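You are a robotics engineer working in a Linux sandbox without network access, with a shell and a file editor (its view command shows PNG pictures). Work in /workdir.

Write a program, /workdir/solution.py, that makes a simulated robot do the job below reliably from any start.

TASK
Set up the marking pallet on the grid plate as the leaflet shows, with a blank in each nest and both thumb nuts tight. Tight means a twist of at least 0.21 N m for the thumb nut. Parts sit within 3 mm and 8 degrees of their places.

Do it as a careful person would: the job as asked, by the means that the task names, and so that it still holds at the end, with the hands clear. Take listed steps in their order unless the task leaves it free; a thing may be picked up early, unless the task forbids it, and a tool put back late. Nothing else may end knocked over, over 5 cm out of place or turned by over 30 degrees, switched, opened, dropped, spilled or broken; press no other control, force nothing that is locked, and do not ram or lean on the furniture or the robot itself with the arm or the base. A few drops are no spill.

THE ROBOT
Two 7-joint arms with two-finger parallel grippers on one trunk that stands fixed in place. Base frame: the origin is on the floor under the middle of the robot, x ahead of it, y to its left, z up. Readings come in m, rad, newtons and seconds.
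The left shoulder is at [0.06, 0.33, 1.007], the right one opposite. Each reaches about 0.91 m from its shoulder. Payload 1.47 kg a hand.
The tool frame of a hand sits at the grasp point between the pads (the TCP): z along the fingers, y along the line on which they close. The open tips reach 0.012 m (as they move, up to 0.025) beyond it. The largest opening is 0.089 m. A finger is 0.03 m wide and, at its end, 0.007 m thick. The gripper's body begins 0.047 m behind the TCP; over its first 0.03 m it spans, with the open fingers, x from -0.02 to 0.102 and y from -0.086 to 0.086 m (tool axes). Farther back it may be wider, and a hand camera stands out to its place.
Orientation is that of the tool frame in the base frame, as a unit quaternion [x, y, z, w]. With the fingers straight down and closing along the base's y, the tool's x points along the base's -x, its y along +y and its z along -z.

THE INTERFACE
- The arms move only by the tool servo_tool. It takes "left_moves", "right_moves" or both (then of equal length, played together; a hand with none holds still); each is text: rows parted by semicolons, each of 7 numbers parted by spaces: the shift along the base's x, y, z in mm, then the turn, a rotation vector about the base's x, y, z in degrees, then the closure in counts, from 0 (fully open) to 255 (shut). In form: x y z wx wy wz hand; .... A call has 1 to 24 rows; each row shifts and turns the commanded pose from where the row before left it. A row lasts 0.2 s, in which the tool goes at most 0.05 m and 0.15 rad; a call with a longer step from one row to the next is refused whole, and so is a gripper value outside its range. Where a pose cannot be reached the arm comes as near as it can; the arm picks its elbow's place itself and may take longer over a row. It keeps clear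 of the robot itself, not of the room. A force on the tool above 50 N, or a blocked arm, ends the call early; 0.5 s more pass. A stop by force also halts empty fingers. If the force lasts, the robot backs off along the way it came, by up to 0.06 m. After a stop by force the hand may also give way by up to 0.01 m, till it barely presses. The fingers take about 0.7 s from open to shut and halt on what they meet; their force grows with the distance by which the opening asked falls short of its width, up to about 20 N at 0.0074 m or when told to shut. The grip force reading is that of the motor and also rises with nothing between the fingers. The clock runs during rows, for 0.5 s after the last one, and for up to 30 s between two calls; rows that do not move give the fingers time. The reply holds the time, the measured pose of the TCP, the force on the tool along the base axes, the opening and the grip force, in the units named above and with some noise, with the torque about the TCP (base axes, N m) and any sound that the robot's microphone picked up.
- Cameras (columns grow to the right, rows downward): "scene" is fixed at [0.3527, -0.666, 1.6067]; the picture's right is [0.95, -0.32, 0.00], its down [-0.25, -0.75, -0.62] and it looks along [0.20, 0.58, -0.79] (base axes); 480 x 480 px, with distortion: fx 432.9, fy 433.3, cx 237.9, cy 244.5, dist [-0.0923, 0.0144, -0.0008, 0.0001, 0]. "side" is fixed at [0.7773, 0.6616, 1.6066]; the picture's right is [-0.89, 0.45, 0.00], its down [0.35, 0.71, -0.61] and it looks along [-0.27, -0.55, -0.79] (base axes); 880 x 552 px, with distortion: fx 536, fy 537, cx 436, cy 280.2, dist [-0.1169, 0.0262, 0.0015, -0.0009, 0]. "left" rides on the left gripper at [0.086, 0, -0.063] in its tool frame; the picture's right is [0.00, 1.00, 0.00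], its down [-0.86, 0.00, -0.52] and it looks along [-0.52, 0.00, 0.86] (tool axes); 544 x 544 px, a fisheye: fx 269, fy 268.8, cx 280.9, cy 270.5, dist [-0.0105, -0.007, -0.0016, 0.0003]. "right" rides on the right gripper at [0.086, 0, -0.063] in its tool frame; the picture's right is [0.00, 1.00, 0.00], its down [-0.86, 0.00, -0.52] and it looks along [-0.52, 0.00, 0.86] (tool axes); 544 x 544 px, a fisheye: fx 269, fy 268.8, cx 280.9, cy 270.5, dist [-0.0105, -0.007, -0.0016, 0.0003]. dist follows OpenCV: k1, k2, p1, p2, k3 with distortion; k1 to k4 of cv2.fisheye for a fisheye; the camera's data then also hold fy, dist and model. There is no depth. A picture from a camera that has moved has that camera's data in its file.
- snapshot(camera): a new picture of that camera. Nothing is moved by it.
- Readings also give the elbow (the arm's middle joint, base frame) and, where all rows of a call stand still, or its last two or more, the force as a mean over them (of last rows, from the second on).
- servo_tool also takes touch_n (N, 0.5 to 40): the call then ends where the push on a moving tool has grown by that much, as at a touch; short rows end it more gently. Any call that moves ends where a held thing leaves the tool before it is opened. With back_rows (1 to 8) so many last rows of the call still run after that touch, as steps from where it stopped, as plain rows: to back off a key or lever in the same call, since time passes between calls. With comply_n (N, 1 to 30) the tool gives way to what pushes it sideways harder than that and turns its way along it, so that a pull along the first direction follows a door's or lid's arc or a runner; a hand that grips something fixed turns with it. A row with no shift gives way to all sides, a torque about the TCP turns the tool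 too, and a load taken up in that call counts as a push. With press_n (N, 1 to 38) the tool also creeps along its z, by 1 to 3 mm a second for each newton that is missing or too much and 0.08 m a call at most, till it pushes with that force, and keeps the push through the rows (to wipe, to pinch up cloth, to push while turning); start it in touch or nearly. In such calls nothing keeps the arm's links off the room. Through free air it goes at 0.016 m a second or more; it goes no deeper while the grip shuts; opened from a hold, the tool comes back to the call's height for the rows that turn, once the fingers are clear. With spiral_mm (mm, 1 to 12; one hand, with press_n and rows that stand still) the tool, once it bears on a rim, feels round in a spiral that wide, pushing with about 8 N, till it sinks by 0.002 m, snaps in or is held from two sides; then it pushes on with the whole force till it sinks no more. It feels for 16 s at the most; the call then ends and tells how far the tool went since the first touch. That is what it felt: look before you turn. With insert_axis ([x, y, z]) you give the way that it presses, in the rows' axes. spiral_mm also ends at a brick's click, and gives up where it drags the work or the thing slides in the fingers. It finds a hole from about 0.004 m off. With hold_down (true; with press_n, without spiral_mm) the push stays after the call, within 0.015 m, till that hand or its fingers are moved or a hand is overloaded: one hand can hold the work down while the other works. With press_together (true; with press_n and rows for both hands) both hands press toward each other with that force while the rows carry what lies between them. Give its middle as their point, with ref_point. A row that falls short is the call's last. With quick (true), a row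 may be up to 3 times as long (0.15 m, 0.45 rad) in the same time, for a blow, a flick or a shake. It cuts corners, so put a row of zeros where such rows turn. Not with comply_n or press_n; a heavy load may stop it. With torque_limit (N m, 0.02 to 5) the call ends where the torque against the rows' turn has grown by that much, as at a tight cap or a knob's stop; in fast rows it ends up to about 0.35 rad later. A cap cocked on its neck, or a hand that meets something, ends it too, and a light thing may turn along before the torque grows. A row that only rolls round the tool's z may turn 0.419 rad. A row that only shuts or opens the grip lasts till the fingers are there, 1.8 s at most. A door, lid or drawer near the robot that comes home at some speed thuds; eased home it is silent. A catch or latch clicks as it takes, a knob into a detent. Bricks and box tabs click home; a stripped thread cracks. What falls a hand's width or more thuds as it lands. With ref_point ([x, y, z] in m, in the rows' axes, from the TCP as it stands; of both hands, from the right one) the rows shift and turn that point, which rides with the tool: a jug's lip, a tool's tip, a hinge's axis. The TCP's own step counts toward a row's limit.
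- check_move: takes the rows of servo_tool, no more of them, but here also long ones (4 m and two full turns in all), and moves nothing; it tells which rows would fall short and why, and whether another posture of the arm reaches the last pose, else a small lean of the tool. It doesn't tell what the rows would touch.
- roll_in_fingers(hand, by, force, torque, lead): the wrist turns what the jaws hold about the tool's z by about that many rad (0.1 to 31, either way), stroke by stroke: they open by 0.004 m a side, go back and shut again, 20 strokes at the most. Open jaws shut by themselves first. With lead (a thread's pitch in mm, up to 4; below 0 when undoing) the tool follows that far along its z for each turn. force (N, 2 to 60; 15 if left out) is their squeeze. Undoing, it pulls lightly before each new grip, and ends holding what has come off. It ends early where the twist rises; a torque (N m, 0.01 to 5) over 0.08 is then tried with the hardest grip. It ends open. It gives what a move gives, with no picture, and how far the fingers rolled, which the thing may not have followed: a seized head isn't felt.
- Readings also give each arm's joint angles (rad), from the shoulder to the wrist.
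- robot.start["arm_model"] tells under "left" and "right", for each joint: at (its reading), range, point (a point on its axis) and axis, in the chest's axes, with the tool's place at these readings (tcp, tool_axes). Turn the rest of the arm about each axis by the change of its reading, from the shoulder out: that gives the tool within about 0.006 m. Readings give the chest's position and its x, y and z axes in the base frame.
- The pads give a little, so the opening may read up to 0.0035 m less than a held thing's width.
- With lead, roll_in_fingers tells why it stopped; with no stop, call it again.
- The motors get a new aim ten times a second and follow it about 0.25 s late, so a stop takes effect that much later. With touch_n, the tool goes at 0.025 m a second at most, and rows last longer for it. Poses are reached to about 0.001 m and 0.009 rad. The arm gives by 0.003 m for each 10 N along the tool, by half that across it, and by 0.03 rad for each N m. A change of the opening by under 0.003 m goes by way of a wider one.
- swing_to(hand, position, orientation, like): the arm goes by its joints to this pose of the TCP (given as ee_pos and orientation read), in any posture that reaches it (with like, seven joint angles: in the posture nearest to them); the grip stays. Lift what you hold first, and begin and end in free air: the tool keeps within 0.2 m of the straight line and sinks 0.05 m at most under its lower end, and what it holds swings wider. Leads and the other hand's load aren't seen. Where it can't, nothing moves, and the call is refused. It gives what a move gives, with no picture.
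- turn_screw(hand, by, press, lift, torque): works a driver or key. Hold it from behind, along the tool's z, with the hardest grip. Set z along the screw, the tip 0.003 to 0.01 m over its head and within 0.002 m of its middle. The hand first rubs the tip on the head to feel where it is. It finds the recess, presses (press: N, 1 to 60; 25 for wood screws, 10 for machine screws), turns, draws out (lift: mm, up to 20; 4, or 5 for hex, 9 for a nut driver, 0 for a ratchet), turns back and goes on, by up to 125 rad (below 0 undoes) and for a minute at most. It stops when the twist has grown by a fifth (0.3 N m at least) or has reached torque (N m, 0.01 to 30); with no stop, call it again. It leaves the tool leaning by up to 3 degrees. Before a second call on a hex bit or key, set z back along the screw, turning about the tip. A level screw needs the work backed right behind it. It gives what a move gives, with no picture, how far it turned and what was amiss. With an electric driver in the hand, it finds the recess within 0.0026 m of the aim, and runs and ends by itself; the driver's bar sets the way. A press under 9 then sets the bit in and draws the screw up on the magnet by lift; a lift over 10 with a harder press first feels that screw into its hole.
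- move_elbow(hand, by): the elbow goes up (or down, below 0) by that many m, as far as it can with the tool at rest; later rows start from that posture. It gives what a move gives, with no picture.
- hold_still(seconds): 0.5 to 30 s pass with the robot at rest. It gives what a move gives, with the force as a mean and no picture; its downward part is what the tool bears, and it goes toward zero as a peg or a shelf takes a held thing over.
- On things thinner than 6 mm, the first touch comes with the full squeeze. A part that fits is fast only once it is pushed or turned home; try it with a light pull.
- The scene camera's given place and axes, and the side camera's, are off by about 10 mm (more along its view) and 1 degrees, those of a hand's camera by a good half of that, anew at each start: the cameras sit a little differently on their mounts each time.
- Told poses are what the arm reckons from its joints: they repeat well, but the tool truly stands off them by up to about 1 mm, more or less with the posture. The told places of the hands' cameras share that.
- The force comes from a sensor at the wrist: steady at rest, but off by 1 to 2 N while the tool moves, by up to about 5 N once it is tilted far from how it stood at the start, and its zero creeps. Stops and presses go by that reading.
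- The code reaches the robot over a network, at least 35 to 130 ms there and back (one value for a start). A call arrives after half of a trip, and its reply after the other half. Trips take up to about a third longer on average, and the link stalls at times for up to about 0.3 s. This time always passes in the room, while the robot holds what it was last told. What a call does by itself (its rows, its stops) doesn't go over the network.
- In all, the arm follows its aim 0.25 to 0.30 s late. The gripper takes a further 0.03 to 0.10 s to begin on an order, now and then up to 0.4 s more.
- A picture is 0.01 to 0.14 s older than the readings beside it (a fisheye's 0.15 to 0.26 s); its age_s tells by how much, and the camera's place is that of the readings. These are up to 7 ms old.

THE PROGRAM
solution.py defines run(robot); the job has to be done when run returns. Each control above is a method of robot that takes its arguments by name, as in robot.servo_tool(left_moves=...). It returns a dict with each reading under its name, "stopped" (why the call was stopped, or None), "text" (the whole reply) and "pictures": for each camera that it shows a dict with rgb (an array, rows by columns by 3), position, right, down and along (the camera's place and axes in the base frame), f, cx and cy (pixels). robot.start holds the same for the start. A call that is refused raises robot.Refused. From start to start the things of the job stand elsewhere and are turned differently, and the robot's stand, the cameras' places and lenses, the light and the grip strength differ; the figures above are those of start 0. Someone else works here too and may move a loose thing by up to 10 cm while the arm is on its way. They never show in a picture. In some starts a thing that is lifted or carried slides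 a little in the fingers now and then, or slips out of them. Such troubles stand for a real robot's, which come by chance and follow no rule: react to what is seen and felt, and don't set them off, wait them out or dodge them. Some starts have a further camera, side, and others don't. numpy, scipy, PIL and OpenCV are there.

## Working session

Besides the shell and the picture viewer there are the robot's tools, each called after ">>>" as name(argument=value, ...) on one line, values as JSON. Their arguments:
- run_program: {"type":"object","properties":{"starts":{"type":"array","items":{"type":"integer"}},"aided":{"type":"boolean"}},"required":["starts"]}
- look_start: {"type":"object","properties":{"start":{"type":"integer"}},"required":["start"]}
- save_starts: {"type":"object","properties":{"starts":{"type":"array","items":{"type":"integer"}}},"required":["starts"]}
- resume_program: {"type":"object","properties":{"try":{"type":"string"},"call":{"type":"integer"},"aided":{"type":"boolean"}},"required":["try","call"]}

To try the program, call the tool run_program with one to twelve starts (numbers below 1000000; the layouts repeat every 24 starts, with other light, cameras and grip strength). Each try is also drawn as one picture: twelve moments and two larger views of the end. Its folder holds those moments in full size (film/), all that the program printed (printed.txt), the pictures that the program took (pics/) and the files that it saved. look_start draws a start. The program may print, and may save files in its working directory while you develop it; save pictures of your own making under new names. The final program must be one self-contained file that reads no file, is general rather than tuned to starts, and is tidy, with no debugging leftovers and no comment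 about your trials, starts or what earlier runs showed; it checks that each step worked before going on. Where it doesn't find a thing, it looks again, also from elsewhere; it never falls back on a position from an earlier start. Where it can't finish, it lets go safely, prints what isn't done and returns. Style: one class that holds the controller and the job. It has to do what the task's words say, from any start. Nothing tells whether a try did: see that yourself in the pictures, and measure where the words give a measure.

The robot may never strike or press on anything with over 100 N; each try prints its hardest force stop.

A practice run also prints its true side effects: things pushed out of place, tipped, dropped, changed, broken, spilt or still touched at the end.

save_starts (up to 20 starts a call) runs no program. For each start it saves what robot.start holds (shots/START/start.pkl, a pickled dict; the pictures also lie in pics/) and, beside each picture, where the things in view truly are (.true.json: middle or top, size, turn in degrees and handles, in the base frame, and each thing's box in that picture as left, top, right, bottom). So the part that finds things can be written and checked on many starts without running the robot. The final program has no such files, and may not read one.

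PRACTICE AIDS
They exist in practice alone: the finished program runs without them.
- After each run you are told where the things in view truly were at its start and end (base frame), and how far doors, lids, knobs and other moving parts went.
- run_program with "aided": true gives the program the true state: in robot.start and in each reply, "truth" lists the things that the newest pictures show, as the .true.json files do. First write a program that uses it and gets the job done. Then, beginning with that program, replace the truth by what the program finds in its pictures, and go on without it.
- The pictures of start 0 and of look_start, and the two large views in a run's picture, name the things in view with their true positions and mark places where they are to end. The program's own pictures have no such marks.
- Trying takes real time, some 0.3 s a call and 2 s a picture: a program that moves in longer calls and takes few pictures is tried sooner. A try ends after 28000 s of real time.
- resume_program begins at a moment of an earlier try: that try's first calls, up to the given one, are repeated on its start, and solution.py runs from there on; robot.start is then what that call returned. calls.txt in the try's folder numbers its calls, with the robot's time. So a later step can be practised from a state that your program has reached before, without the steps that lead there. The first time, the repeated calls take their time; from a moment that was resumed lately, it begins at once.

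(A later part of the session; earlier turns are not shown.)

```bash
cd /workdir && cat src/c_vision.py src/d_hand.py
```

```text
    # ------------------------------------------------------------------ pictures and outlines

    def make_view(self, hand, picture):
        """A hand camera's picture together with the tool's pose at that moment."""
        tool = pose(self.now[hand + "_ee_pos"])
        axes = np.column_stack([picture[name] for name in ("right", "down", "along")])
        tool[:3, :3] = Rotation.from_matrix(axes @ CAMERA_MOUNT[:3, :3].T).as_matrix()
        image = cv2.GaussianBlur(picture["rgb"].astype(np.float32), (0, 0), 0.6)
        return Record(hand=hand, tool=tool, image=image, tints=None, grain=None, opening=self.now[hand + "_opening"],
                      focal=np.array([picture["f"], picture["fy"]]), dist=picture["dist"],
                      centre=np.array([picture["cx"], picture["cy"]]))

    def camera(self, view):
        return view.tool @ self.mount[view.hand]

    def project(self, view, points):
        """The pixels of points of the base frame in a fisheye view."""
        seen = apply(inverse(self.camera(view)), points)
        radius = np.hypot(seen[..., 0], seen[..., 1]) + 1e-9
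        angle = np.arctan2(radius, seen[..., 2])
        bent = angle * np.polyval([*view.dist[::-1], 1.0], np.minimum(angle, 1.3) ** 2)
        return seen[..., :2] * (bent / radius)[..., None] * view.focal + view.centre

    @staticmethod
    def sample(image, pixels):
        count = pixels.size // 2
        rows = np.zeros((count // 256 + 1, 256, 2), np.float32)
        rows.reshape(-1, 2)[:count] = pixels.reshape(-1, 2)
        values = cv2.remap(image, rows, None, cv2.INTER_LINEAR).reshape(-1, *image.shape[2:])
        return values[:count].reshape(pixels.shape[:-1] + image.shape[2:])

    def in_frame(self, view, points):
        pixels = self.project(view, points)
        inside = (pixels > 8).all(-1) & (pixels < np.array(view.image.shape[1::-1]) - 9).all(-1)
        return inside & (norm(pixels - view.centre) < IMAGE_CIRCLE)

    @staticmethod
    def hidden(eye, points, body, margin=0.0):
        """Which of the points a convex body hides from the eye, all in the body's frame."""
        normals, offsets = body.planes[:, :3], body.planes[:, 3]
        at_eye = normals @ eye + offsets - margin * np.hypot(normals[:, 0], normals[:, 1])
        rays = points - eye
        rate = rays @ normals.T
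        crossing = -at_eye / np.where(np.abs(rate) < 1e-12, 1e-12, rate)
        enter = np.where(rate <= -1e-12, crossing, 0.0).max(1)
        leave = np.where(rate > -1e-12, crossing, np.inf).min(1)
        return enter < np.minimum(leave, 1 - 1.5 * MM / norm(rays))

    def visible(self, view, points, others=()):
        """Which of the points are in the picture, not behind the hand or one of the others."""
        eye = self.camera(view)[:3, 3]
        seen = self.in_frame(view, points)
        rays = (points - eye) / norm(points - eye)[:, None]
        blockers = [(view.tool, self.hand_shape(view.opening).solids)]
        for place, bodies in blockers + [(part.pose, KINDS[part.kind].solids) for part in others]:
            back = inverse(place)
            for body in bodies:
                toward = apply(place, body.middle) - eye
                near = seen & (np.abs(rays @ toward) ** 2 > toward @ toward - (body.radius + 3 * MM) ** 2)
                if near.any():
                    seen[near] = ~self.hidden(apply(back, eye), apply(back, points[near]), body, 1.2 * MM)
        return seen

    def outline(self, view, name, place, others=(), spacing=2.0):
        """Visible points on a part's silhouette and marks, with their tangents, in its frame."""
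        shape = KINDS[name]
        to_camera = inverse(self.camera(view)) @ place
        eye = inverse(to_camera)[:3, 3]
        toward = np.linalg.svd([shape.middle - eye])[2][::-1]
        toward[2] *= np.sign(toward[2] @ (shape.middle - eye))
        loops = []
        for body in shape.solids:
            rays = (body.corners - eye) @ toward.T
            flat = (rays[:, :2] / np.maximum(rays[:, 2:], MM)).astype(np.float32)
            loops.append(body.corners[cv2.convexHull(flat, returnPoints=False)[:, 0]])
        loops += [mark for mark in shape.marks if eye[2] > mark[0, 2] + 0.2 * norm(eye)]
        points, tangents, numbers = [], [], []
        for number, corners in enumerate(loops):
            closed = np.vstack([corners, corners[:1]])
            run = np.concatenate([[0], np.cumsum(norm(np.diff(apply(to_camera, closed) / norm(closed - eye)[:, None], axis=0)))])
            count = max(8, int(run[-1] * view.focal[0] / spacing))
            stations = (np.arange(count) + 0.5) * run[-1] / count
            on_loop = np.column_stack([np.interp(stations, run, closed[:, axis]) for axis in range(3)])
            along = np.roll(on_loop, -1, 0) - np.roll(on_loop, 1, 0)
            points.append(on_loop)
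            tangents.append(along / norm(along)[:, None])
            numbers.append(np.full(count, number))
        points, tangents, numbers = np.vstack(points), np.vstack(tangents), np.concatenate(numbers)
        seen = self.visible(view, apply(place, points), others)
        for number, body in enumerate(shape.solids):
            seen &= (numbers == number) | ~self.hidden(eye, points, body)
        return Record(view=view, points=points[seen], tangents=tangents[seen], loops=numbers[seen], share=seen.mean())

    def outlines(self, view, name, place, others, riders):
        """The outlines of a part and of the parts seated on it, all in the frame of the first."""
        members = [Record(kind=name, pose=place)] + [Record(kind=rider.kind, pose=place @ rider.seat) for rider in riders]
        for member in members:
            line = self.outline(view, member.kind, member.pose, [*others, *(m for m in members if m is not member)])
            seat = inverse(place) @ member.pose
            line.points, line.tangents = apply(seat, line.points), line.tangents @ seat[:3, :3].T
            if len(line.points) > 7:
                yield line

    def across(self, line, place):
        """An outline's pixels and the directions across it in the picture."""
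        pixels = self.project(line.view, apply(place, line.points))
        ahead = self.project(line.view, apply(place, line.points + 1e-4 * line.tangents)) - pixels
        return pixels, ahead[:, ::-1] * (1, -1) / (norm(ahead)[:, None] + 1e-12)

    def contrast(self, line, pixels, normals, offsets):
        """The relative contrast across an outline at these offsets, evened out along it."""
        profiles = self.sample(line.view.image, pixels[:, None] + offsets[:, None] * normals[:, None])
        joined = (norm(np.diff(pixels, axis=0)) < 5) & (np.diff(line.loops) == 0)
        for _ in range(3):
            flow = np.diff(profiles, axis=0) * joined[:, None, None] / 3
            profiles[:-1] += flow
            profiles[1:] -= flow
        slope = norm(np.gradient(profiles, offsets, axis=1)) / np.sqrt(3)
        return slope / (profiles.mean((1, 2))[:, None] + 12)

    def find_edges(self, line, place, reach):
        """For each point of an outline: the likeliest edge's pixel, its direction and weight."""
        pixels, normals = self.across(line, place)
        offsets = np.arange(-np.ceil(reach) - 1.5, np.ceil(reach) + 1.6, 0.5)
        strength = self.contrast(line, pixels, normals, offsets)
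        inner = strength[:, 1:-1]
        peaks = (inner >= strength[:, :-2]) & (inner > strength[:, 2:])
        merit = peaks * np.sqrt(inner) * np.exp(-0.5 * (offsets[1:-1] / reach) ** 2)
        rows, best = np.arange(len(pixels)), merit.argmax(1) + 1
        before, peak, after = (strength[rows, best + step] for step in (-1, 0, 1))
        shift = offsets[best] + 0.25 * np.clip((before - after) / np.minimum(before - 2 * peak + after, -1e-9), -1, 1)
        weight = (merit.max(1) > 0) * peak ** 2 / (peak ** 2 + FAINT_EDGE ** 2)
        return pixels + shift[:, None] * normals, normals, weight, shift

    def fit(self, views, name, place, spread, others=(), reaches=NEAR_REACH, axes=np.eye(3), pivot=(0, 0, 0), riders=()):
        """Move a part's pose until its outlines lie on the edges in the views."""
        spread = np.array(spread, float)
        free = np.flatnonzero(spread)
        frame = pose(apply(place, pivot))
        frame[:3, :3] = axes
        start = inverse(frame) @ place

        def moved(change):
            return frame @ pose(change[:3], turn=change[3:]) @ start

        change, support, count, information = np.zeros(6), 0.0, 0, np.eye(len(free))
        for reach in reaches:
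            lines = [line for view in views for line in self.outlines(view, name, moved(change), others, riders)]
            if not lines:
                break
            edges = [self.find_edges(line, moved(change), reach) for line in lines]
            weight = np.concatenate([edge[2] for edge in edges])

            def misfit(change):
                trial = moved(change)
                return np.concatenate([((self.project(line.view, apply(trial, line.points)) - edge[0]) * edge[1]).sum(1)
                                       for line, edge in zip(lines, edges)])

            error = misfit(change)
            slopes = np.column_stack([(misfit(change + 1e-6 * np.eye(6)[i]) - error) / 1e-6 for i in free]) * spread[free]
            step = np.zeros(len(free))
            for _ in range(6):
                trust = weight / (1 + ((error + slopes @ step) / (0.35 * reach)) ** 2) ** 2 / EDGE_NOISE ** 2
                information = slopes.T @ (trust[:, None] * slopes) + np.eye(len(free))
                step = -np.linalg.solve(information, slopes.T @ (trust * error) + change[free] / spread[free])
            change[free] += step * spread[free]
            support, count = np.mean(weight * np.exp(-0.5 * ((error + slopes @ step) / 0.8) ** 2)), len(error)
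        doubt = np.zeros(6)
        doubt[free] = np.sqrt(np.diag(np.linalg.inv(information))) * spread[free]
        return Record(pose=moved(change), change=change, doubt=doubt, support=support, count=count)

    # ------------------------------------------------------------------ the hand's own shape

    @staticmethod
    def tip_length(opening):
        """How far the finger tips reach beyond the TCP; the fingers swing on 55 mm links."""
        return np.sqrt(0.055 ** 2 - (opening / 2 - 0.009) ** 2) - 0.030

    def hand_shape(self, opening):
        """The hand in the tool frame: what its camera can see of it, and points all over it."""
        width = round(opening / MM)
        if width not in self.hand_shapes:
            half, tip = width / 2, self.tip_length(width * MM) / MM
            fingers, knuckles = [], []
            for side in (-1, 1):
                fingers += [box(31, 7, tip - 16, tip, (0, side * (half + 3.5))),
                            box(31, 11.5, tip - 42, tip - 14.5, (0, side * (half + 5.75)))]
                knuckles += [solid(rectangle(32, 15, tip - 38, (0, side * (half + 7.5))),
                                   rectangle(34, 44, tip - 76, (0, side * (half + 22))),
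                                   rectangle(30, 48, -85, (0, side * 24)))]
            body = solid(rectangle(48, 98, -45), rectangle(76, 92, -150))
            rest = [box(90, 90, -250, -150), box(30, 34, -116, -75, (-46, 0)), box(42, 32, -100, -56, (93, 0))]
            points = [skin(part, 4 * MM) for part in fingers] + [skin(part, 8 * MM) for part in knuckles]
            points += [skin(part, 14 * MM) for part in [body] + rest]
            self.hand_shapes[width] = Record(solids=fingers + knuckles + [body], points=np.vstack(points),
                                             tips=np.vstack([part.corners for part in fingers[::2]]))
        return self.hand_shapes[width]
```

```bash
cd /workdir && cat src/e_plate.py src/f_search.py
```

```text
    # ------------------------------------------------------------------ the plate and the cameras

    def spot_plate(self, view):
        """The bare plate's pose from the grid of dark holes in one view, or None."""
        eye, ticks = self.camera(view)[:3, 3], np.arange(-0.4, 0.4, MM)
        x, y = np.meshgrid(eye[0] + ticks, eye[1] + ticks)
        grey = self.sample(view.image, self.project(view, np.dstack([x, y, np.full(x.shape, PLATE_TOP)]))).mean(2)
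        around = cv2.morphologyEx(grey, cv2.MORPH_CLOSE, cv2.getStructuringElement(cv2.MORPH_ELLIPSE, (19, 19)))
        _, _, sizes, middles = cv2.connectedComponentsWithStats((grey < 0.6 * around).astype(np.uint8))
        round_spots = (sizes[:, 4] > 30) & (sizes[:, 2:4].max(1) < 18) & (sizes[:, 4] > 0.5 * sizes[:, 2:4].max(1) ** 2)
        holes = (middles[round_spots] * MM + ticks[0]) @ (1, 1j)
        grid = MM * np.array(HOLES) @ (1, 1j)
        best, best_count = None, FEWEST_HOLES - 1
        for first, second in np.argwhere(np.triu(np.abs(np.abs(holes[:, None] - holes) - 0.077) < 0.015)):
            unit = (holes[second] - holes[first]) / 0.075
            local = (holes - holes[first]) / unit
            local = local[np.hypot(wrap(local.real, 0.025), wrap(local.imag, 0.04)) < 3.5 * MM]
            if len(local) > best_count:
                counts = (np.abs(local[:, None] + grid[:, None, None] - grid).min(2) < 3.5 * MM).sum(1)
                if counts.max() > best_count:
                    best, best_count = (holes[first] - grid[counts.argmax()] * unit, unit), counts.max()
        if best is None:
            return None
        middle, unit = best
        guess = pose(eye + np.array([middle.real, middle.imag, PLATE_TOP - eye[2]]) / abs(unit), np.angle(unit))
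        fits = [self.fit([view], "plate", guess @ pose((0.025 * columns, 0, 0)), [0.01] * 3 + [0.03] * 3, reaches=WIDE_REACH)
                for columns in ((0,) if best_count > 28 else (-1, 0, 1))]
        best = max(fits, key=lambda fit: fit.support)
        return best if best.support > 0.6 else None

    def calibrate(self, sightings):
        """Correct the cameras' mounts so that all sightings agree on one level plate."""
        corners = rectangle(250, 80, 0)

        def unpack(values):
            mounts = {hand: CAMERA_MOUNT @ pose(values[6 * i:6 * i + 3], turn=values[6 * i + 3:6 * i + 6])
                      for i, hand in enumerate(HANDS)}
            return mounts, pose(values[12:15], values[15])

        def misfit(values):
            mounts, plate = unpack(values)
            errors = [values[:12] / np.tile([0.006, 0.006, 0.012] + [0.015] * 3, 2), (values[14:15] - PLATE_TOP) / (0.3 * MM)]
            for view, in_camera in sightings:
                seen = view.tool @ mounts[view.hand] @ in_camera
                half_turns = np.round((yaw_of(seen) - yaw_of(plate)) / np.pi)
                error = apply(seen, corners) - apply(plate @ pose(yaw=np.pi * half_turns), corners)
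                error /= 0.4 * MM * max(1.0, norm(in_camera[:3, 3]) / 0.18) ** 2
                errors += [error.mean(0), (error - error.mean(0)).ravel()]
            return np.concatenate(errors)

        view, in_camera = min(sightings, key=lambda sighting: norm(sighting[1][:3, 3]))
        first = self.camera(view) @ in_camera
        result = least_squares(misfit, [0] * 12 + [*first[:3, 3], yaw_of(first)], x_scale=MM, loss="cauchy", f_scale=3)
        self.mount, plate = unpack(result.x)
        return plate

    def stripe_evidence(self, views, plate):
        """Above 0 if the yellow stripe is on the plate's front, below 0 if it is on its back."""
        evidence = 0.0
        for sign in (1, -1):
            points = apply(plate, [(x, -0.0635 * sign, -0.008) for x in np.linspace(-0.05, 0.05, 21)])
            for view in views:
                seen = self.visible(view, points, [Record(kind="plate", pose=plate)])
                if seen.sum() > 5:
                    pixels = self.project(view, points[seen])
                    height = norm(self.project(view, points[seen] + 0.008 * UP) - pixels).mean()
                    yellow = np.median(self.sample(self.tints(view), pixels) @ (0, 0.5, 1))
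                    evidence += sign * np.clip(height - 1.5, 0, 4) * np.clip((yellow - 0.3) / 0.25, -1, 1)
        return evidence

    # ------------------------------------------------------------------ finding things

    def tints(self, view):
        """The view's brightness, red over green and green over blue, as logarithms against the bench."""
        if view.tints is None:
            logs = np.log(view.image + 4) @ np.float32([[1 / 3, 1, 0], [1 / 3, -1, 1], [1 / 3, 0, -1]])
            spots = np.mgrid[0.3:0.9:0.01, -0.55:0.55:0.01, BENCH:1:1].reshape(3, -1).T
            spots = spots[self.visible(view, spots)]
            colours = self.sample(logs, self.project(view, spots))
            weights = norm(spots - self.camera(view)[:3, 3]) ** -1.0
            alike = np.exp(-norm((colours[::7, None] - colours) / (0.2, 0.04, 0.04)) ** 2) * weights
            commonest = alike[alike.sum(1).argmax()]
            view.tints = logs - np.float32(commonest @ colours / commonest.sum())
        return view.tints

    def grain(self, view):
        """Per pixel: how plainly an edge runs there, and the cosine and sine of twice its normal."""
        if view.grain is None:
            down, right = np.gradient(self.tints(view) * np.float32([1, 0.5, 0.5]), axis=(0, 1))
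            tensor = np.stack([right ** 2 + down ** 2, right ** 2 - down ** 2, 2 * right * down], 2).sum(3)
            tensor = cv2.GaussianBlur(tensor, (0, 0), 0.8)
            view.grain = tensor / (tensor[..., :1] + FAINT_EDGE ** 2)
        return view.grain

    @staticmethod
    def has_colour(tints, colour):
        low, high = np.transpose(colour)
        return ((tints > low) & (tints < high)).all(-1).astype(np.float32)

    def seeds(self, views, name, area, level, others):
        """Places on a level where all views show something like this kind of part, best first."""
        shape = KINDS[name]
        cell = min(4 * MM, shape.radius / 2)
        grid = np.mgrid[area[0]:area[1]:cell, area[2]:area[3]:cell]
        points = np.column_stack([*grid.reshape(2, -1), np.full(grid[0].size, level)])
        total, weights = np.zeros(len(points)), np.full(len(points), 1e-3)
        for view in views:
            appeal = self.has_colour(self.tints(view), shape.colour)
            if name == "pin":
                grain = cv2.GaussianBlur(self.grain(view), (0, 0), 3)
                appeal = cv2.erode(appeal, np.ones((5, 5))) * (grain[..., 0] - norm(grain[..., 1:]))
                appeal *= np.clip(1 - cv2.GaussianBlur(grain[..., 0], (0, 0), 12), 0, 1)
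            distance = norm(points - self.camera(view)[:3, 3])
            seen = distance < FARTHEST_LOOK
            seen[seen] = self.visible(view, points[seen], others)
            total[seen] += self.sample(cv2.blur(appeal, (3, 3)), self.project(view, points[seen])) / distance[seen] ** 2
            weights[seen] += 1 / distance[seen] ** 2
        appeal, size = (total / weights).reshape(grid[0].shape), max(0.5 * shape.radius, 4 * MM) / cell
        appeal = ndimage.gaussian_filter(appeal, size) - 0.7 * ndimage.gaussian_filter(appeal, 3 * size)
        peaks = np.flatnonzero((appeal == ndimage.maximum_filter(appeal, int(2 * size) + 3)) & (appeal > 0.02))
        return points[peaks[np.argsort(-appeal.flat[peaks])]]

    def best_views(self, views, point, others, count=3):
        """The nearest views that show a place well."""
        probes = point + 0.012 * np.array([(0, 0, 0), (1, 1, 0), (1, -1, 0), (-1, 1, 0), (-1, -1, 0)])
        distances = [norm(point - self.camera(view)[:3, 3]) / (self.visible(view, probes, others).mean() ** 2 + 1e-6)
                     for view in views]
        limit = min(FARTHEST_LOOK, 2 * min(distances))
        return [views[index] for index in np.argsort(distances)[:count] if distances[index] < limit]

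    def likeness(self, views, name, place, others=(), shifts=np.zeros((1, 3)), spacing=2.0):
        """From 0 to 1, how well the views show the part at a pose, for each of some shifts of it."""
        shape, total, count = KINDS[name], np.zeros(len(shifts)), 10.0
        for view in views:
            line = self.outline(view, name, place, others, spacing)
            if len(line.points) < 6:
                continue
            pixels, normals = self.across(line, place)
            middle = apply(place, shape.middle)
            inward = normals * np.sign(((self.project(view, middle) - pixels) * normals).sum(1))[:, None]
            pixels = pixels + (self.project(view, middle + shifts) - self.project(view, middle))[:, None]
            double = np.column_stack([normals[:, 0] ** 2 - normals[:, 1] ** 2, 2 * normals.prod(1)])
            merit = (self.sample(self.grain(view), pixels)[..., 1:] * double).sum(2)
            rim = line.loops == 0
            inside, outside = (self.has_colour(self.sample(self.tints(view), (pixels + step * inward)[:, rim]), shape.colour)
                               for step in (2.0, -4.0))
            if name == "pin":
                outside = self.sample(self.grain(view), (pixels - 6 * inward)[:, rim])[..., 0]
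            colour = np.clip(inside.mean(1) / 0.6, 0, 1) * (1 - 0.7 * outside.mean(1))
            total += merit.sum(1) * (0.2 + 0.8 * colour)
            count += len(line.points) / np.sqrt(line.share)
        return total / count

    @staticmethod
    def resting(name, attitude, spot, yaw, floor):
        """The pose of a part that lies in some attitude with its middle over a spot."""
        turned = pose(yaw=yaw) @ attitude
        middle = apply(turned, KINDS[name].middle)
        return pose([*(spot[:2] - middle[:2]), floor - apply(turned, KINDS[name].corners)[:, 2].min()]) @ turned

    def refine(self, views, name, place, others, spread=4 * MM, reaches=(4, 3, 2, 1.5)):
        """Fit a part that rests on something level, and judge the result."""
        shape = KINDS[name]
        turns = 0.06 if shape.period or abs(place[2, 2]) < 0.9 else 0
        place = self.fit(views, name, place, [spread, spread, 0, 0, 0, turns], others, reaches, pivot=shape.middle).pose
        return Record(kind=name, pose=place, merit=self.likeness(views, name, place, others)[0])

    def search(self, views, name, others, area=WORK_AREA, floor=BENCH, fallen=False, tries=8):
        """Everything that looks like this kind of part in an area, best first."""
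        shape, found = KINDS[name], []
        span = max(0.012, 0.4 * shape.radius) if not fallen else max(0.02, 0.5 * shape.radius)
        step = max(1.5 * MM, span / 12)
        level = 0.027 if name == "pin" and not fallen else min(0.7 * shape.height, shape.radius * 1.5, 0.016)
        shifts = np.mgrid[-span:span:step, -span:span:step, 0:1].reshape(3, -1).T
        seeds = self.seeds(views, name, area, floor + level, others)
        for seed in seeds[np.abs(self.height_map(others)[self.cells(seeds)] - floor) < 3 * MM][:tries]:
            near = [part for part in others if self.apart(part, seed) < 0.1 + shape.radius]
            chosen, guesses = self.best_views(views, seed, near), []
            for attitude in shape.attitudes if fallen else shape.attitudes[:1]:
                period = shape.period if abs(attitude[2, 2]) > 0.9 else np.pi * (1 if shape.two_sided else 2)
                for yaw in np.arange(0, period + 1e-6, min(0.2, 0.006 / shape.radius)):
                    place = self.resting(name, attitude, seed, yaw, floor)
                    merits = self.likeness(chosen[:2], name, place, near, shifts, 4.0)
                    guesses.append((merits.max(), pose(shifts[merits.argmax()]) @ place))
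            guesses = sorted(guesses, key=lambda guess: -guess[0])[:3]
            parts = [self.refine(chosen, name, place, near) for merit, place in guesses if merit > 0.08]
            found += sorted(parts, key=lambda part: -part.merit)[:1]
        found.sort(key=lambda part: -part.merit)
        return [part for index, part in enumerate(found)
                if all(self.apart(rival, apply(part.pose, shape.middle)) > 2 * MM for rival in found[:index])]

    @staticmethod
    def apart(part, point):
        """Roughly how far a point is from a part's surface."""
        local = apply(inverse(part.pose), point)
        return min((body.planes[:, :3] @ local + body.planes[:, 3]).max() for body in KINDS[part.kind].solids)

    def find_leaflet(self, views):
        """The leaning board with the leaflet, by its bright lower edge and sides."""
        slope = np.array([np.cos(57 * DEG), 0, np.sin(57 * DEG)])
        border = [(0.008 * slope + (0, y, 0), slope) for y in np.linspace(-0.2, 0.2, 14)]
        border += [(up * slope + (0, side * 0.21, 0), (0, -side, 0)) for side in (-1, 1) for up in np.linspace(0.02, 0.2, 7)]
        edge, inward = (np.array(column) for column in zip(*border))
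        places = np.mgrid[0.55:1.05:0.005, -0.3:0.4:0.005, BENCH:1:1].reshape(3, -1).T
        merit = np.zeros(len(places))
        for view in views:
            points = (places[:, None] + edge).reshape(-1, 3)
            bright = np.clip(self.tints(view) @ np.float32([1, 2, 2]), 0, 0.4)
            inside, outside = (self.sample(bright, self.project(view, points + np.tile(step * inward, (len(places), 1))))
                               for step in (0.006, -0.012))
            merit += ((inside - outside) * self.visible(view, points)).reshape(len(places), -1).sum(1)
        return Record(kind="leaflet", pose=pose(places[merit.argmax()]))
```

```bash
cd /workdir && cat src/g_room.py src/g_s_plan.py
```

```text
    # ------------------------------------------------------------------ what stands where

    def things(self, *without):
        """Everything whose place is known."""
        return [thing for thing in [self.plate, self.leaflet] + self.parts
                if thing is not None and thing.pose is not None and not any(thing is other for other in without)]

    @staticmethod
    def cells(points):
        """The cells of the height maps under some points."""
        index = np.clip((points[..., :2] - MAP_CORNER) / MM + 0.5, 0, np.array(MAP_SIZE) - 1).astype(int)
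        return index[..., 0], index[..., 1]

    def height_map(self, things):
        top = np.full(MAP_SIZE, BENCH, np.float32)
        for thing in things:
            for body in KINDS[thing.kind].solids:
                rows, columns = self.cells(apply(thing.pose, body.corners))
                patch = np.s_[rows.min():rows.max() + 1, columns.min():columns.max() + 1]
                spots = np.moveaxis(np.mgrid[patch], 0, -1) * MM + MAP_CORNER
                planes = body.planes @ inverse(thing.pose)
                rise = np.where(np.abs(planes[:, 2]) < 1e-6, 1e-6, planes[:, 2])
                levels = -(spots @ planes[:, :2].T + planes[:, 3]) / rise
                upper, lower = levels[..., rise > 0].min(-1), levels[..., rise < 0].max(-1)
                top[patch] = np.maximum(top[patch], np.where(upper >= lower, upper, BENCH))
        return top

    @staticmethod
    def widened(top, millimetres):
        return cv2.dilate(top, cv2.getStructuringElement(cv2.MORPH_ELLIPSE, (2 * millimetres + 1,) * 2))

    def room(self, part=None):
        """Height maps with ever wider margins round all but this part, each with a cost for going under it."""
        top = self.height_map(self.things(part))
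        layers = [(self.widened(top, aside) + above, cost) for aside, above, cost in MARGINS]
        return layers + [(self.widened(self.height_map([self.leaflet]), 15), 3.0), (self.clutter, 3.0),
                         (self.widened(self.clutter, 6), 0.5)]

    def crowding(self, room, points):
        """The cost of each set of points, by the margins that it enters."""
        cells = self.cells(points)
        return sum(np.where((points[..., 2] < top[cells]).any(-1), cost, 0.0) for top, cost in room)

    def sort_pixels(self, view):
        """Per pixel: whether it shows plain bench, and whether it shows something known."""
        plain = self.has_colour(self.tints(view), BENCH_COLOUR) * (cv2.blur(self.grain(view)[..., 0], (3, 3)) < 0.6)
        known = np.zeros(plain.shape, np.uint8)
        for thing in self.things():
            for body in KINDS[thing.kind].solids:
                corners = body.corners[::1 + len(body.corners) // 24]
                points = apply(thing.pose, np.linspace(corners[:, None], corners[None], 5).reshape(-1, 3))
                pixels = self.project(view, points[self.in_frame(view, points)])
                if len(pixels):
                    cv2.fillConvexPoly(known, cv2.convexHull(pixels.astype(np.int32)), 1)
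        return np.dstack([plain, self.widened(known, 7)]).astype(np.float32)

    def map_clutter(self, views):
        """How high unknown things may stand: up to the lowest level at which the views show none."""
        things = self.things()
        self.bench = ConvexHull(np.vstack([apply(thing.pose, KINDS[thing.kind].corners)[:, :2]
                                           for thing in things if thing is not self.leaflet]))
        top, sorted_pixels = np.full(len(MAP_SPOTS), BENCH, np.float32), [self.sort_pixels(view) for view in views]
        bare = self.widened(self.height_map(things), 4)[self.cells(MAP_SPOTS)] < BENCH + MM
        unknown = np.flatnonzero(bare & (MAP_SPOTS[:, 0] > self.bench.min_bound[0] - 0.015))
        for level, next_level in zip(CLUTTER_LEVELS, CLUTTER_LEVELS[1:]):
            points = np.column_stack([MAP_SPOTS[unknown], np.full(len(unknown), BENCH + level)])
            free, explained, strange = np.zeros((3, len(points)), bool)
            for view, pixels in zip(views, sorted_pixels):
                seen = ~free & (norm(points - self.camera(view)[:3, 3]) < FARTHEST_LOOK)
                seen[seen] = self.visible(view, points[seen], things)
                plain, known = self.sample(pixels, self.project(view, points[seen])).T > 0.9
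                free[seen] |= plain
                explained[seen] |= known
                strange[seen] |= ~known
            unknown = unknown[~free & (strange | ~explained)]
            top[unknown] = BENCH + next_level
        top = cv2.morphologyEx(top.reshape(MAP_SIZE[0] // 4, -1), cv2.MORPH_OPEN, np.ones((3, 3)))
        self.clutter = top.repeat(4, 0).repeat(4, 1)

    def free_spots(self, part, near):
        """Some well spaced places on the bare bench, with a cost for being far, cramped or hard to reach."""
        bare = np.maximum(self.height_map(self.things(part)), self.clutter)[::4, ::4] < BENCH + MM
        inside = -(MAP_SPOTS @ self.bench.equations[:, :2].T + self.bench.equations[:, 2]).max(1)
        space = np.minimum(4 * MM * ndimage.distance_transform_edt(bare).ravel(), inside + 0.02) - KINDS[part.kind].radius
        distance = norm(MAP_SPOTS - self.shoulder[self.finisher(part)][:2])
        costs = (2 * norm(MAP_SPOTS - near[:2]) + 30 * np.maximum(0.06 - space, 0)
                 + 20 * np.maximum(np.abs(distance - 0.5) - 0.13, 0) + np.where(space > 0.01, 0, np.inf))
        chosen = []
        while len(chosen) < 10 and np.isfinite(costs.min()):
            chosen.append((MAP_SPOTS[costs.argmin()], costs.min()))
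            costs[norm(MAP_SPOTS - chosen[-1][0]) < 0.06] = np.inf
        return chosen

    def finisher(self, part):
        """The hand that is nearer to a part's seat."""
        seat = apply(self.plate.pose, part.seat[:3, 3])
        return min(HANDS, key=lambda hand: norm(seat - self.shoulder[hand]))

    # ------------------------------------------------------------------ choosing grips

    def outward(self, hand, position):
        """The direction from the hand's shoulder to a place."""
        offset = np.asarray(position)[..., :2] - self.shoulder[hand][:2]
        return np.arctan2(offset[..., 1], offset[..., 0])

    def stretch(self, hand, tool):
        """How far from the shoulder the wrist has to be for a pose of the tool."""
        fingers = tool[..., :3, 2]
        offset = tool[..., :3, 3] - WRIST_BACK * fingers - self.shoulder[hand]
        along = (offset * fingers).sum(-1)
        return np.hypot(along, norm(offset - along[..., None] * fingers) - WRIST_ASIDE)

    def stance(self, hand, tool):
        """A tool pose as distance, bearing and height from the shoulder, twist and tilt."""
        bearing = self.outward(hand, tool[..., :3, 3])
        yaw = np.arctan2(tool[..., 0, 1], -tool[..., 1, 1])
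        return np.array([norm(tool[..., :2, 3] - self.shoulder[hand][:2]), bearing, tool[..., 2, 3],
                         wrap(yaw - bearing), np.arctan2(tool[..., 2, 0], -tool[..., 2, 2])])

    def from_stance(self, hand, stance):
        distance, bearing, height, twist, tilt = stance
        position = self.shoulder[hand][:2] + distance * np.array([np.cos(bearing), np.sin(bearing)])
        return tool_pose([*position, height], bearing + twist, tilt)

    def effort(self, hand, tools, steepest=66):
        """How awkward poses of the tool are for the arm; infinite where it can't take them."""
        twist, tilt = self.stance(hand, tools)[3:]
        stretch = self.stretch(hand, tools)
        wrist = norm(tools[..., :2, 3] - WRIST_BACK * tools[..., :2, 2] - self.shoulder[hand][:2])
        cost = (np.abs(tilt) + 0.5 * (tilt / (30 * DEG)) ** 2 + 0.5 * (twist / (120 * DEG)) ** 4
                + (np.maximum(stretch - 0.59, 0) / 0.04) ** 2 + (np.maximum(0.32 - wrist, 0) / 0.08) ** 2)
        possible = ((np.abs(tools[..., 2, 1]) < 0.15) & (tilt > -38 * DEG) & (np.abs(tilt) < steepest * DEG)
                    & (np.abs(twist) < 160 * DEG) & (stretch < STRETCH) & (wrist > 0.17))
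        for refused in self.refused[hand]:
            possible &= norm(tools[..., :3, :].reshape(*tools.shape[:-2], 12) * NEARNESS - refused[:3].ravel() * NEARNESS) > 1
        return np.where(possible, cost, np.inf)

    @staticmethod
    def likenesses(name):
        """The poses in which a part looks the same, relative to one of them."""
        shape = KINDS[name]
        turns = [pose(yaw=yaw) for yaw in np.arange(0, 2 * np.pi - 1e-6, shape.period or 15 * DEG)]
        flips = [np.eye(4), pose(UP * shape.height, turn=(np.pi, 0, 0))][:1 + shape.two_sided]
        return np.array([turn @ flip for flip in flips for turn in turns])

    def grips(self, part):
        """The ways to hold a part as it lies: its pose in the tool frame, the width and a cost."""
        shape, found = KINDS[part.kind], []
        middle, heights = apply(part.pose, shape.middle), apply(part.pose, shape.corners)[:, 2]
        for direction, width, half, low, high in shape.grips:
            frame = part.pose @ pose(yaw=direction * DEG)
            if abs(frame[2, 0]) > 0.2:
                continue
            face = apply(frame, MM * np.mgrid[0:1, -half:half + 0.1:max(half / 20, 1), low:high + 0.1].reshape(3, -1).T)
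            tip = self.tip_length(width * MM)
            unsteady = 4.0 if shape.period and not half else 0.0
            for side, tilt in product((90, -90), TILTS):
                tool = tool_pose((0, 0, 0), np.arctan2(frame[1, 0], frame[0, 0]) + side * DEG, tilt * DEG)
                level = np.cross(UP, tool[:3, 1])
                span = np.abs((face - middle) @ level).max() * 0.6 + 0.010
                for rise, offset in product(np.arange(0.003, np.ptp(heights) - 0.004, 0.002), np.linspace(-span, span, 7)):
                    end = np.array([*(middle + offset * level)[:2], heights.min() + rise + 0.0155 * abs(tool[2, 0])])
                    local = (face - end) @ tool[:3, :3]
                    depth = np.minimum(0.0145 - np.abs(local[:, 0]), np.minimum(-local[:, 2], 0.036 + local[:, 2]))
                    if depth.max() < 0.004:
                        continue
                    held = face[depth > 0]
                    spread, lever = norm(held.std(0)), norm((held.mean(0) - middle)[:2])
                    if spread > 2 * MM:
                        tool[:3, 3] = end - tip * tool[:3, 2]
                        cost = 3 * MM / spread + 2 * MM / depth.max() + (lever / 0.025) ** 2 + 5 * abs(offset) + unsteady
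                        found.append((inverse(tool) @ part.pose, width * MM, cost))
        return Record(**dict(zip(("held", "width", "cost"), map(np.array, zip(*found)))))

    def choose(self, hand, grips, ends, room):
        """The cheapest grip, with one of the part's poses and a gap for the fingers at each end of a move."""
        tools = [end.poses @ inverse(grips.held)[:, None] for end in ends]
        efforts = [end.costs + np.max([self.effort(hand, shift @ tool, end.steepest) for shift in end.shifts], 0)
                   for end, tool in zip(ends, tools)]
        costs, gaps = [effort.copy() for effort in efforts], {}
        for (cost, tool), width in product(zip(costs, tools), np.unique(grips.width)):
            chosen = np.isfinite(cost) & (grips.width == width)[:, None]
            tips = self.hand_shape(width + 4 * MM).tips
            cost[chosen] += self.crowding(room, tips @ tool[chosen][:, :3, :3].transpose(0, 2, 1) + tool[chosen][:, None, :3, 3])
        totals = grips.cost + sum(cost.min(1) for cost in costs)
        while np.isfinite(totals.min()) and len(gaps) < 6000:
            grip = totals.argmin()
            picks = [(end, grip, cost[grip].argmin()) for end, cost in enumerate(costs)]
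            if all(pick in gaps for pick in picks):
                return Record(hand=hand, held=grips.held[grip], width=grips.width[grip], cost=totals[grip],
                              ends=[Record(tool=tools[end][grip, way], pose=ends[end].poses[way], gap=gaps[end, grip, way])
                                    for end, _, way in picks])
            for end, _, way in (pick for pick in picks if pick not in gaps):
                shut, *opened = (self.crowding(room + ends[end].itself * (gap > 0),
                                               apply(tools[end][grip, way], self.hand_shape(grips.width[grip] + gap).points))
                                 for gap in (0, *ends[end].gaps))
                opened = np.maximum(opened, shut) + 0.4 * np.arange(len(opened))
                gaps[end, grip, way] = ends[end].gaps[opened.argmin()]
                costs[end][grip, way] = efforts[end][grip, way] + opened.min()
            totals[grip] = grips.cost[grip] + sum(cost[grip].min() for cost in costs)
        return None

    def end(self, part, poses, costs=0.0, gaps=RELEASE_GAPS, itself=(), steepest=66):
        """One end of a move: a part's possible poses there, their costs and what the hand needs round them."""
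        return Record(poses=np.reshape(poses, (-1, 4, 4)), costs=np.array(costs), gaps=gaps, itself=list(itself),
                      steepest=steepest, shifts=[np.eye(4), pose(UP * self.hover(part))])

    def pick_end(self, part, skews=(0,)):
        """The poses in which to take a part; with a skew, the closing fingers swing it round on the bench."""
        poses, costs = [], []
        for skew, pivot, turn in product(skews, (0, -0.03, 0.03), self.likenesses(part.kind)):
            if skew or not pivot:
                poses.append(part.pose @ pose((0, pivot, 0), skew * DEG) @ pose((0, -pivot, 0)) @ turn)
                costs.append(abs(skew) / 15)
        return self.end(part, poses, costs, (0.036,) if any(skews) else PICK_GAPS, [(self.height_map([part]) + MM, np.inf)])

    def seat_end(self, part, steepest=66):
        """The poses of a part in its seat; for a nut, the hand must also be able to turn there."""
        seat = self.plate.pose @ part.seat
        end = self.end(part, seat @ self.likenesses(part.kind), steepest=steepest)
        if part.kind == "nut":
            end.shifts += [seat @ pose(yaw=swing) @ inverse(seat) for swing in (-0.5, 0.5)]
        return end

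    def bench_end(self, part, near, attitudes):
        """Places to set a part down in between; a lying part should point its foot away from the arm."""
        poses, costs = [], []
        flips = [turn for turn in self.likenesses(part.kind) if turn[0, 0] > 0.999]
        for (spot, cost), attitude, flip in product(self.free_spots(part, near), attitudes, flips):
            for yaw in np.arange(0, 2 * np.pi, 30 * DEG):
                poses.append(self.resting(part.kind, attitude @ flip, spot, yaw, BENCH))
                away = spot - self.shoulder[self.finisher(part)][:2]
                costs.append(cost + 2 * poses[-1][:2, 2] @ away / norm(away))
        return self.end(part, poses, costs)

    @staticmethod
    def hover(part):
        """How far above its place a part is looked at, before it is picked up and before it is put in."""
        return max(0.045, part.travel + 0.015)

    def plan(self, part):
        """The best next move for a part: straight to its seat, or else by way of the bench."""
        grips, room, start = self.grips(part), self.room(part), self.pick_end(part)
        upright, lying = KINDS[part.kind].attitudes[:1], KINDS[part.kind].attitudes[1:2]
        steepest = 5 if part.kind == "nut" else 37
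        options = [(start, None, steepest), (start, upright, None), (start, None, 66), (start, lying, None)]
        if part.staged:
            options.insert(1, options.pop(2))
        if "nest" in part.kind:
            options.insert(3, (self.pick_end(part, SKEWS), upright, None))
        for start, stage, steepest in options:
            end = self.bench_end(part, part.pose[:3, 3], stage) if stage else self.seat_end(part, steepest)
            moves = [self.choose(hand, grips, [start, end], room) for hand in HANDS if len(end.poses)]
            if any(moves):
                move = min(filter(None, moves), key=lambda move: move.cost + 0.3 * (move.hand != self.busy))
                move.stage = stage
                return move
        return None
```

```bash
cd /workdir && cat src/h_motion.py src/i_survey.py
```

```text
    # ------------------------------------------------------------------ moving

    def call(self, control, **arguments):
        """Use a control, keep its readings and notice when the load has left the fingers."""
        reply = getattr(self.robot, control)(**arguments)
        if "left_ee_pos" in reply:
            self.now = reply
            load = self.load
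            if load and reply[load.hand + "_opening"] < load.width - GRIP_TOLERANCE:
                self.load = None
                self.lose(load.part, (self.tool(load.hand) @ load.held)[:3, 3])
                raise RuntimeError("it slipped out of the fingers")
        return reply

    def tool(self, hand):
        return pose(self.now[hand + "_ee_pos"], turn=Rotation.from_quat(self.now[hand + "_orientation"]).as_rotvec())

    def upward_force(self, hand):
        return self.now.get(hand + "_mean force", self.now[hand + "_wrist_force"])[2]

    def snapshot(self, hand):
        return self.make_view(hand, self.call("snapshot", camera=hand)["pictures"][hand])

    def rows(self, hand, path, step, turn):
        """The rows that lead the tool through some poses in steps no longer than these."""
        rows, last = [], self.tool(hand)
        for goal in path:
            shift = goal[:3, 3] - last[:3, 3]
            rotation = Rotation.from_matrix(goal[:3, :3] @ last[:3, :3].T).as_rotvec()
            count = int(np.ceil(max(norm(shift) / step, norm(rotation) / turn, 1)))
            rows += [np.r_[shift / MM, rotation / DEG] / count] * count
            last = goal
        return rows

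    def send(self, control, hand, rows, **options):
        text = "; ".join(" ".join(f"{value:.3f}" for value in row) + f" {self.closure[hand]}" for row in rows)
        return self.call(control, **{hand + "_moves": text}, **options)

    def follow(self, hand, path, step=0.045, turn=0.145, still=0, **options):
        """Lead the tool through some poses and rest for some rows; gives the reason if it was stopped."""
        rows = self.rows(hand, path, step, turn) + [np.zeros(6)] * still
        for first in range(0, len(rows), MOST_ROWS):
            stopped = self.send("servo_tool", hand, rows[first:first + MOST_ROWS], **options)["stopped"]
            if stopped:
                return stopped
        return None

    def set_opening(self, hand, opening):
        """Choose the opening that the next rows ask for."""
        self.closure[hand] = int(np.clip(round(255 * (1 - opening / FULL_OPENING)), 0, 255))

    def move_fingers(self, hand, opening):
        self.set_opening(hand, opening)
        self.follow(hand, [], still=2)
        return self.now[hand + "_opening"]

    def rise(self, hand, height):
        self.follow(hand, [pose(UP * height) @ self.tool(hand)], step=0.016, still=1)

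    def route(self, hand, goal):
        """The lowest way round the shoulder on which the hand and its load pass over everything."""
        opening = max(self.now[hand + "_opening"], FULL_OPENING * (1 - self.closure[hand] / 255))
        points = self.hand_shape(opening).points
        if self.load and self.load.hand == hand:
            bodies = KINDS[self.load.part.kind].solids
            points = np.vstack([points] + [apply(self.load.held, skin(body, 8 * MM)) for body in bodies])
        top = self.widened(np.maximum(self.height_map(self.things()), self.clutter), TRAVEL_ASIDE) + TRAVEL_ABOVE
        start = self.tool(hand)
        first, last = self.stance(hand, start), self.stance(hand, goal)
        change, routes = last - first, []
        for inward in (0, 0.05, 0.1, 0.16):
            length = norm(goal[:3, 3] - start[:3, 3]) + 2.5 * inward
            shares = np.linspace(0, 1, int(max(length / 0.034, np.hypot(change[1] + change[3], change[4]) / 0.135)) + 2)
            stances = first + shares[:, None] * change
            stances[:, 0] -= inward * np.sin(np.pi * shares)
            swept = np.array([apply(self.from_stance(hand, stance), points) for stance in stances])
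            lifts = np.maximum((top[self.cells(swept)] - swept[..., 2]).max(1), 0)
            apart = np.abs(np.arange(len(lifts)) - np.arange(len(lifts))[:, None])
            lifts = (lifts - 0.02 * np.maximum(apart - 1, 0)).max(1)
            stances[:, 2] += lifts
            for stance in stances:
                stance[0] -= 1.1 * max(0.0, self.stretch(hand, self.from_stance(hand, stance)) - STRETCH)
            routes.append((lifts.max() + 0.4 * inward, stances))
        stances = min(routes, key=lambda route: route[0])[1]
        return [self.from_stance(hand, stance) for stance in stances] + [goal]

    def reachable(self, hand, path, beyond):
        stops = path[::-1][::len(path) // (MOST_ROWS - 4) + 1][::-1] + list(beyond)
        verdict = self.send("check_move", hand, self.rows(hand, stops, 4.0, np.pi))["text"]
        if "fall short" in verdict: self.note("  check:", verdict)  # dev
        return "fall short" not in verdict

    def travel(self, hand, goal, beyond=()):
        """Take the hand to a pose from which it can go on to those beyond; the other hand waits aside."""
        if self.busy not in (None, hand):
            self.park(self.busy)
        self.busy = hand
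        path = self.route(hand, goal)
        if not self.reachable(hand, path, beyond):
            self.unwind(hand)
            path = self.route(hand, goal)
            if not self.reachable(hand, path, beyond):
                self.refused[hand].append(goal)
                raise RuntimeError("the arm can't get there")
        stopped = self.follow(hand, path, still=2)
        if stopped or norm(self.tool(hand)[:3, 3] - goal[:3, 3]) > 5 * MM:
            self.refused[hand].append(goal)
            raise RuntimeError(f"the arm fell short ({stopped})")

    def unwind(self, hand):
        """Bring the arm into its plain posture, high over the bench."""
        goal = self.from_stance(hand, (0.42, 0.0, 1.02, 0.0, 0.0))
        stance = self.stance(hand, self.tool(hand))
        stance[0], stance[2] = min(stance[0], 0.55), max(stance[2], 0.98)
        self.follow(hand, self.route(hand, self.from_stance(hand, stance)), still=1)
        self.call("swing_to", hand=hand, position=list(goal[:3, 3]), like=PLAIN_POSTURE,
                  orientation=list(Rotation.from_matrix(goal[:3, :3]).as_quat()))

    def park(self, hand):
        self.busy = None
        place = (PARKING[0], SIDE[hand] * PARKING[1], PARKING[2])
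        self.travel(hand, tool_pose(place, self.outward(hand, place), 0.0))
        self.busy = None

    def vantage(self, hand, point, twist=0, tilt=0, height=0.1):
        """A cost and a pose, near this twist and tilt in degrees, from which the hand's camera sees a point."""
        room, points, options = self.room(), self.hand_shape(FULL_OPENING).points, []
        for turn, lean, extra in product(range(-120, 121, 20), (0, 15, 30, 45), (0, 0.04, 0.08)):
            tool = tool_pose((0, 0, 0), self.outward(hand, point) + turn * DEG, lean * DEG)
            eye, sight = apply(tool, CAMERA_MOUNT[:3, 3]), tool[:3, :3] @ LINE_OF_SIGHT
            tool[:3, 3] = point - eye + sight * (height + extra + eye[2]) / sight[2]
            cost = 0.5 * self.effort(hand, tool) + ((turn - twist) / 35) ** 2 + ((lean - tilt) / 15) ** 2 + 20 * extra
            if np.isfinite(cost):
                options.append((cost + 3 * self.crowding(room, apply(tool, points) - 0.015 * UP), tool))
        return min(options, key=lambda option: option[0], default=(np.inf, None))

    def look_at(self, point, twist=0, tilt=0, height=0.1, hands=HANDS):
        """A list of at most one view of a point, taken by the hand that has it easier."""
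        options = {hand: self.vantage(hand, np.array(point), twist, tilt, height) for hand in hands}
        hand = min(hands, key=lambda hand: options[hand][0] + 1.5 * (hand != self.busy))
        if not np.isfinite(options[hand][0]):
            return []
        self.set_opening(hand, FULL_OPENING)
        return self.look_from(hand, options[hand][1])

    def look_from(self, hand, tool):
        try:
            self.travel(hand, tool)
        except RuntimeError as trouble:
            print(f"A view was left out: {trouble}.")
            return []
        return [self.snapshot(hand)]

    # ------------------------------------------------------------------ taking stock

    def survey(self):
        """Look over the bench, calibrate the cameras on the plate and find the parts."""
        views = [self.make_view(hand, self.robot.start["pictures"][hand]) for hand in HANDS]
        self.leaflet = self.find_leaflet(views)
        for hand in HANDS:
            self.set_opening(hand, 0.0)
            for number, (x, y, z, tilt) in enumerate(SURVEY_POSES[hand]):
                tool = tool_pose((x, y, z), self.outward(hand, (x, y)), tilt * DEG)
                board = [(self.widened(self.height_map([self.leaflet]), 20), 1.0)]
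                while self.crowding(board, apply(tool, self.hand_shape(0.0).points)):
                    tool[0, 3] -= 0.02
                views += self.look_from(hand, tool)
                if number == 0:
                    self.leaflet = self.find_leaflet(views)
        self.find_plate(views)
        self.leaflet = self.find_leaflet(views)
        for name in SEARCH_ORDER:
            count = sum(step[0] == name for step in STEPS)
            found = self.search(views, name, self.things(), tries=80 if name == "pin" else 4 + 4 * count)
            self.note(name, [round(part.merit, 2) for part in found[:count + 1]])  # dev
            poses = [part.pose for part in found[:count] if part.merit > KINDS[name].merit]
            self.parts += [Record(kind=name, pose=place, last=None, seat=None, seated=False, staged=False)
                           for place in poses + [None] * (count - len(poses))]
        self.map_clutter(views)

    def find_plate(self, views):
        """Find the plate, view it from several sides with each camera, and tell its front from its back."""
        sightings = []

        def add(new_views):
            for view in new_views:
                found = self.spot_plate(view)
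                if found:
                    sightings.append((view, inverse(self.camera(view)) @ found.pose))
            return new_views

        add(views)
        for x, y in product((0.6, 0.45, 0.75), (0.05, -0.15, 0.25)):
            if not sightings:
                views += add(self.look_at((x, y, PLATE_TOP)))
        if not sightings:
            raise RuntimeError("the plate was not found")
        self.plate = Record(kind="plate", pose=self.calibrate(sightings))
        for hand in HANDS[::-1]:
            for twist, tilt in ((100, 0), (0, 0), (0, 30), (-100, 0)):
                views += add(self.look_at(self.plate.pose[:3, 3], twist * SIDE[hand], tilt, hands=[hand]))
        self.plate.pose = self.calibrate(sightings)
        evidence = self.stripe_evidence(views, self.plate.pose)
        for y in (-0.14, 0.14):
            if abs(evidence) < 1.5:
                views += self.look_at(apply(self.plate.pose, (0, y, 0)), height=0.08)
                evidence = self.stripe_evidence(views, self.plate.pose)
        self.plate.pose = self.plate.pose @ pose(yaw=np.pi * (evidence < 0))
        self.note("plate", self.plate.pose[:3, 3] / MM, round(yaw_of(self.plate.pose) / DEG, 1), "sightings", len(sightings), "stripe", round(evidence, 1), "mounts", [(inverse(CAMERA_MOUNT) @ m)[:3, 3] / MM for m in self.mount.values()])  # dev

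    # ------------------------------------------------------------------ keeping track

    @staticmethod
    def lose(part, near):
        part.pose, part.last, part.seated = None, np.array(near), False

    def neighbours(self, part, place):
        """The known things that may hide some of a part at a pose."""
        return [thing for thing in self.things(part) if self.apart(thing, place[:3, 3]) < 0.1 + KINDS[part.kind].radius]

    def relocate(self, part, view):
        """Fit a loose part anew in a view; False if it isn't about where it was."""
        others = self.neighbours(part, part.pose)
        found = max((self.refine([view], part.kind, part.pose, others, reaches=reaches) for reaches in (WIDE_REACH, NEAR_REACH)),
                    key=lambda found: found.merit)
        self.note("  see", part.kind, (found.pose - part.pose)[:2, 3] / MM, round(wrap(yaw_of(found.pose) - yaw_of(part.pose)) / DEG, 1), "merit", round(found.merit, 2), view=view, kind=part.kind, place=found.pose)  # dev
        if found.merit > KINDS[part.kind].merit:
            part.pose = found.pose
        return found.merit > KINDS[part.kind].merit

    def relocate_plate(self, view, blockers):
        """Fit the plate and all that sits on it anew in a view; gives its pose as that view has it."""
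        riders = [part for part in self.parts if part.seated]
        others = self.things(self.plate, *riders) + blockers
        found = self.fit([view], "plate", self.plate.pose, [2 * MM, 2 * MM, MM, 0, 0, 0.01], others, WIDE_REACH, riders=riders)
        self.note("  plate", found.change[[0, 1, 2, 5]] / MM, "support", round(found.support, 2), found.count, view=view, kind="plate", place=found.pose)  # dev
        if found.support < 0.45:
            raise RuntimeError("the plate is not where it was")
        self.plate.pose = pose([*found.pose[:2, 3], PLATE_TOP], yaw_of(found.pose))
        for part in riders:
            part.pose = self.plate.pose @ part.seat
        return found.pose

    def seems_seated(self, part, view):
        """Whether a view shows a part in its seat."""
        seat = self.relocate_plate(view, [Record(kind=part.kind, pose=self.plate.pose @ part.seat)]) @ part.seat
        others, turns = self.neighbours(part, seat), 0.02 * bool(KINDS[part.kind].period)
        found = self.fit([view], part.kind, seat, [1.5 * MM, 1.5 * MM, 0, 0, 0, turns], others)
        merit = self.likeness([view], part.kind, found.pose, others)[0]
        self.note("  seat", part.kind, found.change[[0, 1, 5]] / MM, "support", round(found.support, 2), found.count, "merit", round(merit, 2), view=view, kind=part.kind, place=found.pose)  # dev
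        return merit > 0.6 * KINDS[part.kind].merit and norm(found.change[:2]) < 2.5 * MM and abs(found.change[5]) < 6 * DEG

    def candidates(self, part, views, spot, rejected):
        """Where some views may show a missing part near a spot, however it lies, best first."""
        area, others = np.repeat(spot[:2], 2) + 0.16 * np.array([-1, 1, -1, 1]), self.things()
        floors = [BENCH, PLATE_TOP] + [PLATE_TOP + 0.014] * any("nest" in other.kind and other.seated for other in self.parts)
        found = [guess for floor in floors
                 for guess in self.search(views, part.kind, others, area, floor, True, 30 if part.kind == "pin" else 5)]
        found = [guess for guess in found if guess.merit > 0.7 * KINDS[part.kind].merit
                 and all(self.apart(other, apply(guess.pose, KINDS[part.kind].middle)) > 2 * MM for other in others + rejected)]
        return sorted(found, key=lambda guess: -guess.merit)

    def find_again(self, part):
        """Look for a missing part, first where it was last and then ever farther from there."""
        near = self.plate.pose[:3, 3] if part.last is None else part.last
        spots = sorted(((x, y) for x in np.arange(0.32, 0.9, 0.18) for y in np.arange(-0.45, 0.6, 0.2)),
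                       key=lambda spot: norm(spot - near[:2]))
        rejected = []
        for spot in [near[:2]] + spots:
            views = self.look_at((*spot, BENCH), -40, height=0.13) + self.look_at((*spot, BENCH), 40, height=0.13)
            at_seat = norm(spot - apply(self.plate.pose, part.seat[:3, 3])[:2]) < 0.06
            if at_seat and any(self.seems_seated(part, view) for view in views):
                self.record_seated(part)
                if part.kind == "nut":
                    part.pose, part.seated = pose(UP * NUT_RUN) @ part.pose, False
                return
            for guess in self.candidates(part, views, np.array(spot), rejected)[:2]:
                middle, others = apply(guess.pose, KINDS[part.kind].middle), self.neighbours(part, guess.pose)
                close = self.look_at(middle, height=0.07)
                found = self.refine(close + self.best_views(views, middle, others), part.kind, guess.pose, others, reaches=WIDE_REACH[1:])
                self.note("  candidate", middle / MM, "up", found.pose[2, 2].round(2), round(guess.merit, 2), round(found.merit, 2), view=(close + views)[0], kind=part.kind, place=found.pose)  # dev
                if found.merit > KINDS[part.kind].merit:
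                    part.pose, part.staged = found.pose, False
                    return
                rejected.append(guess)
        raise LookupError("it was not found")

    def record_seated(self, part):
        part.pose, part.seated = self.plate.pose @ part.seat, True
```

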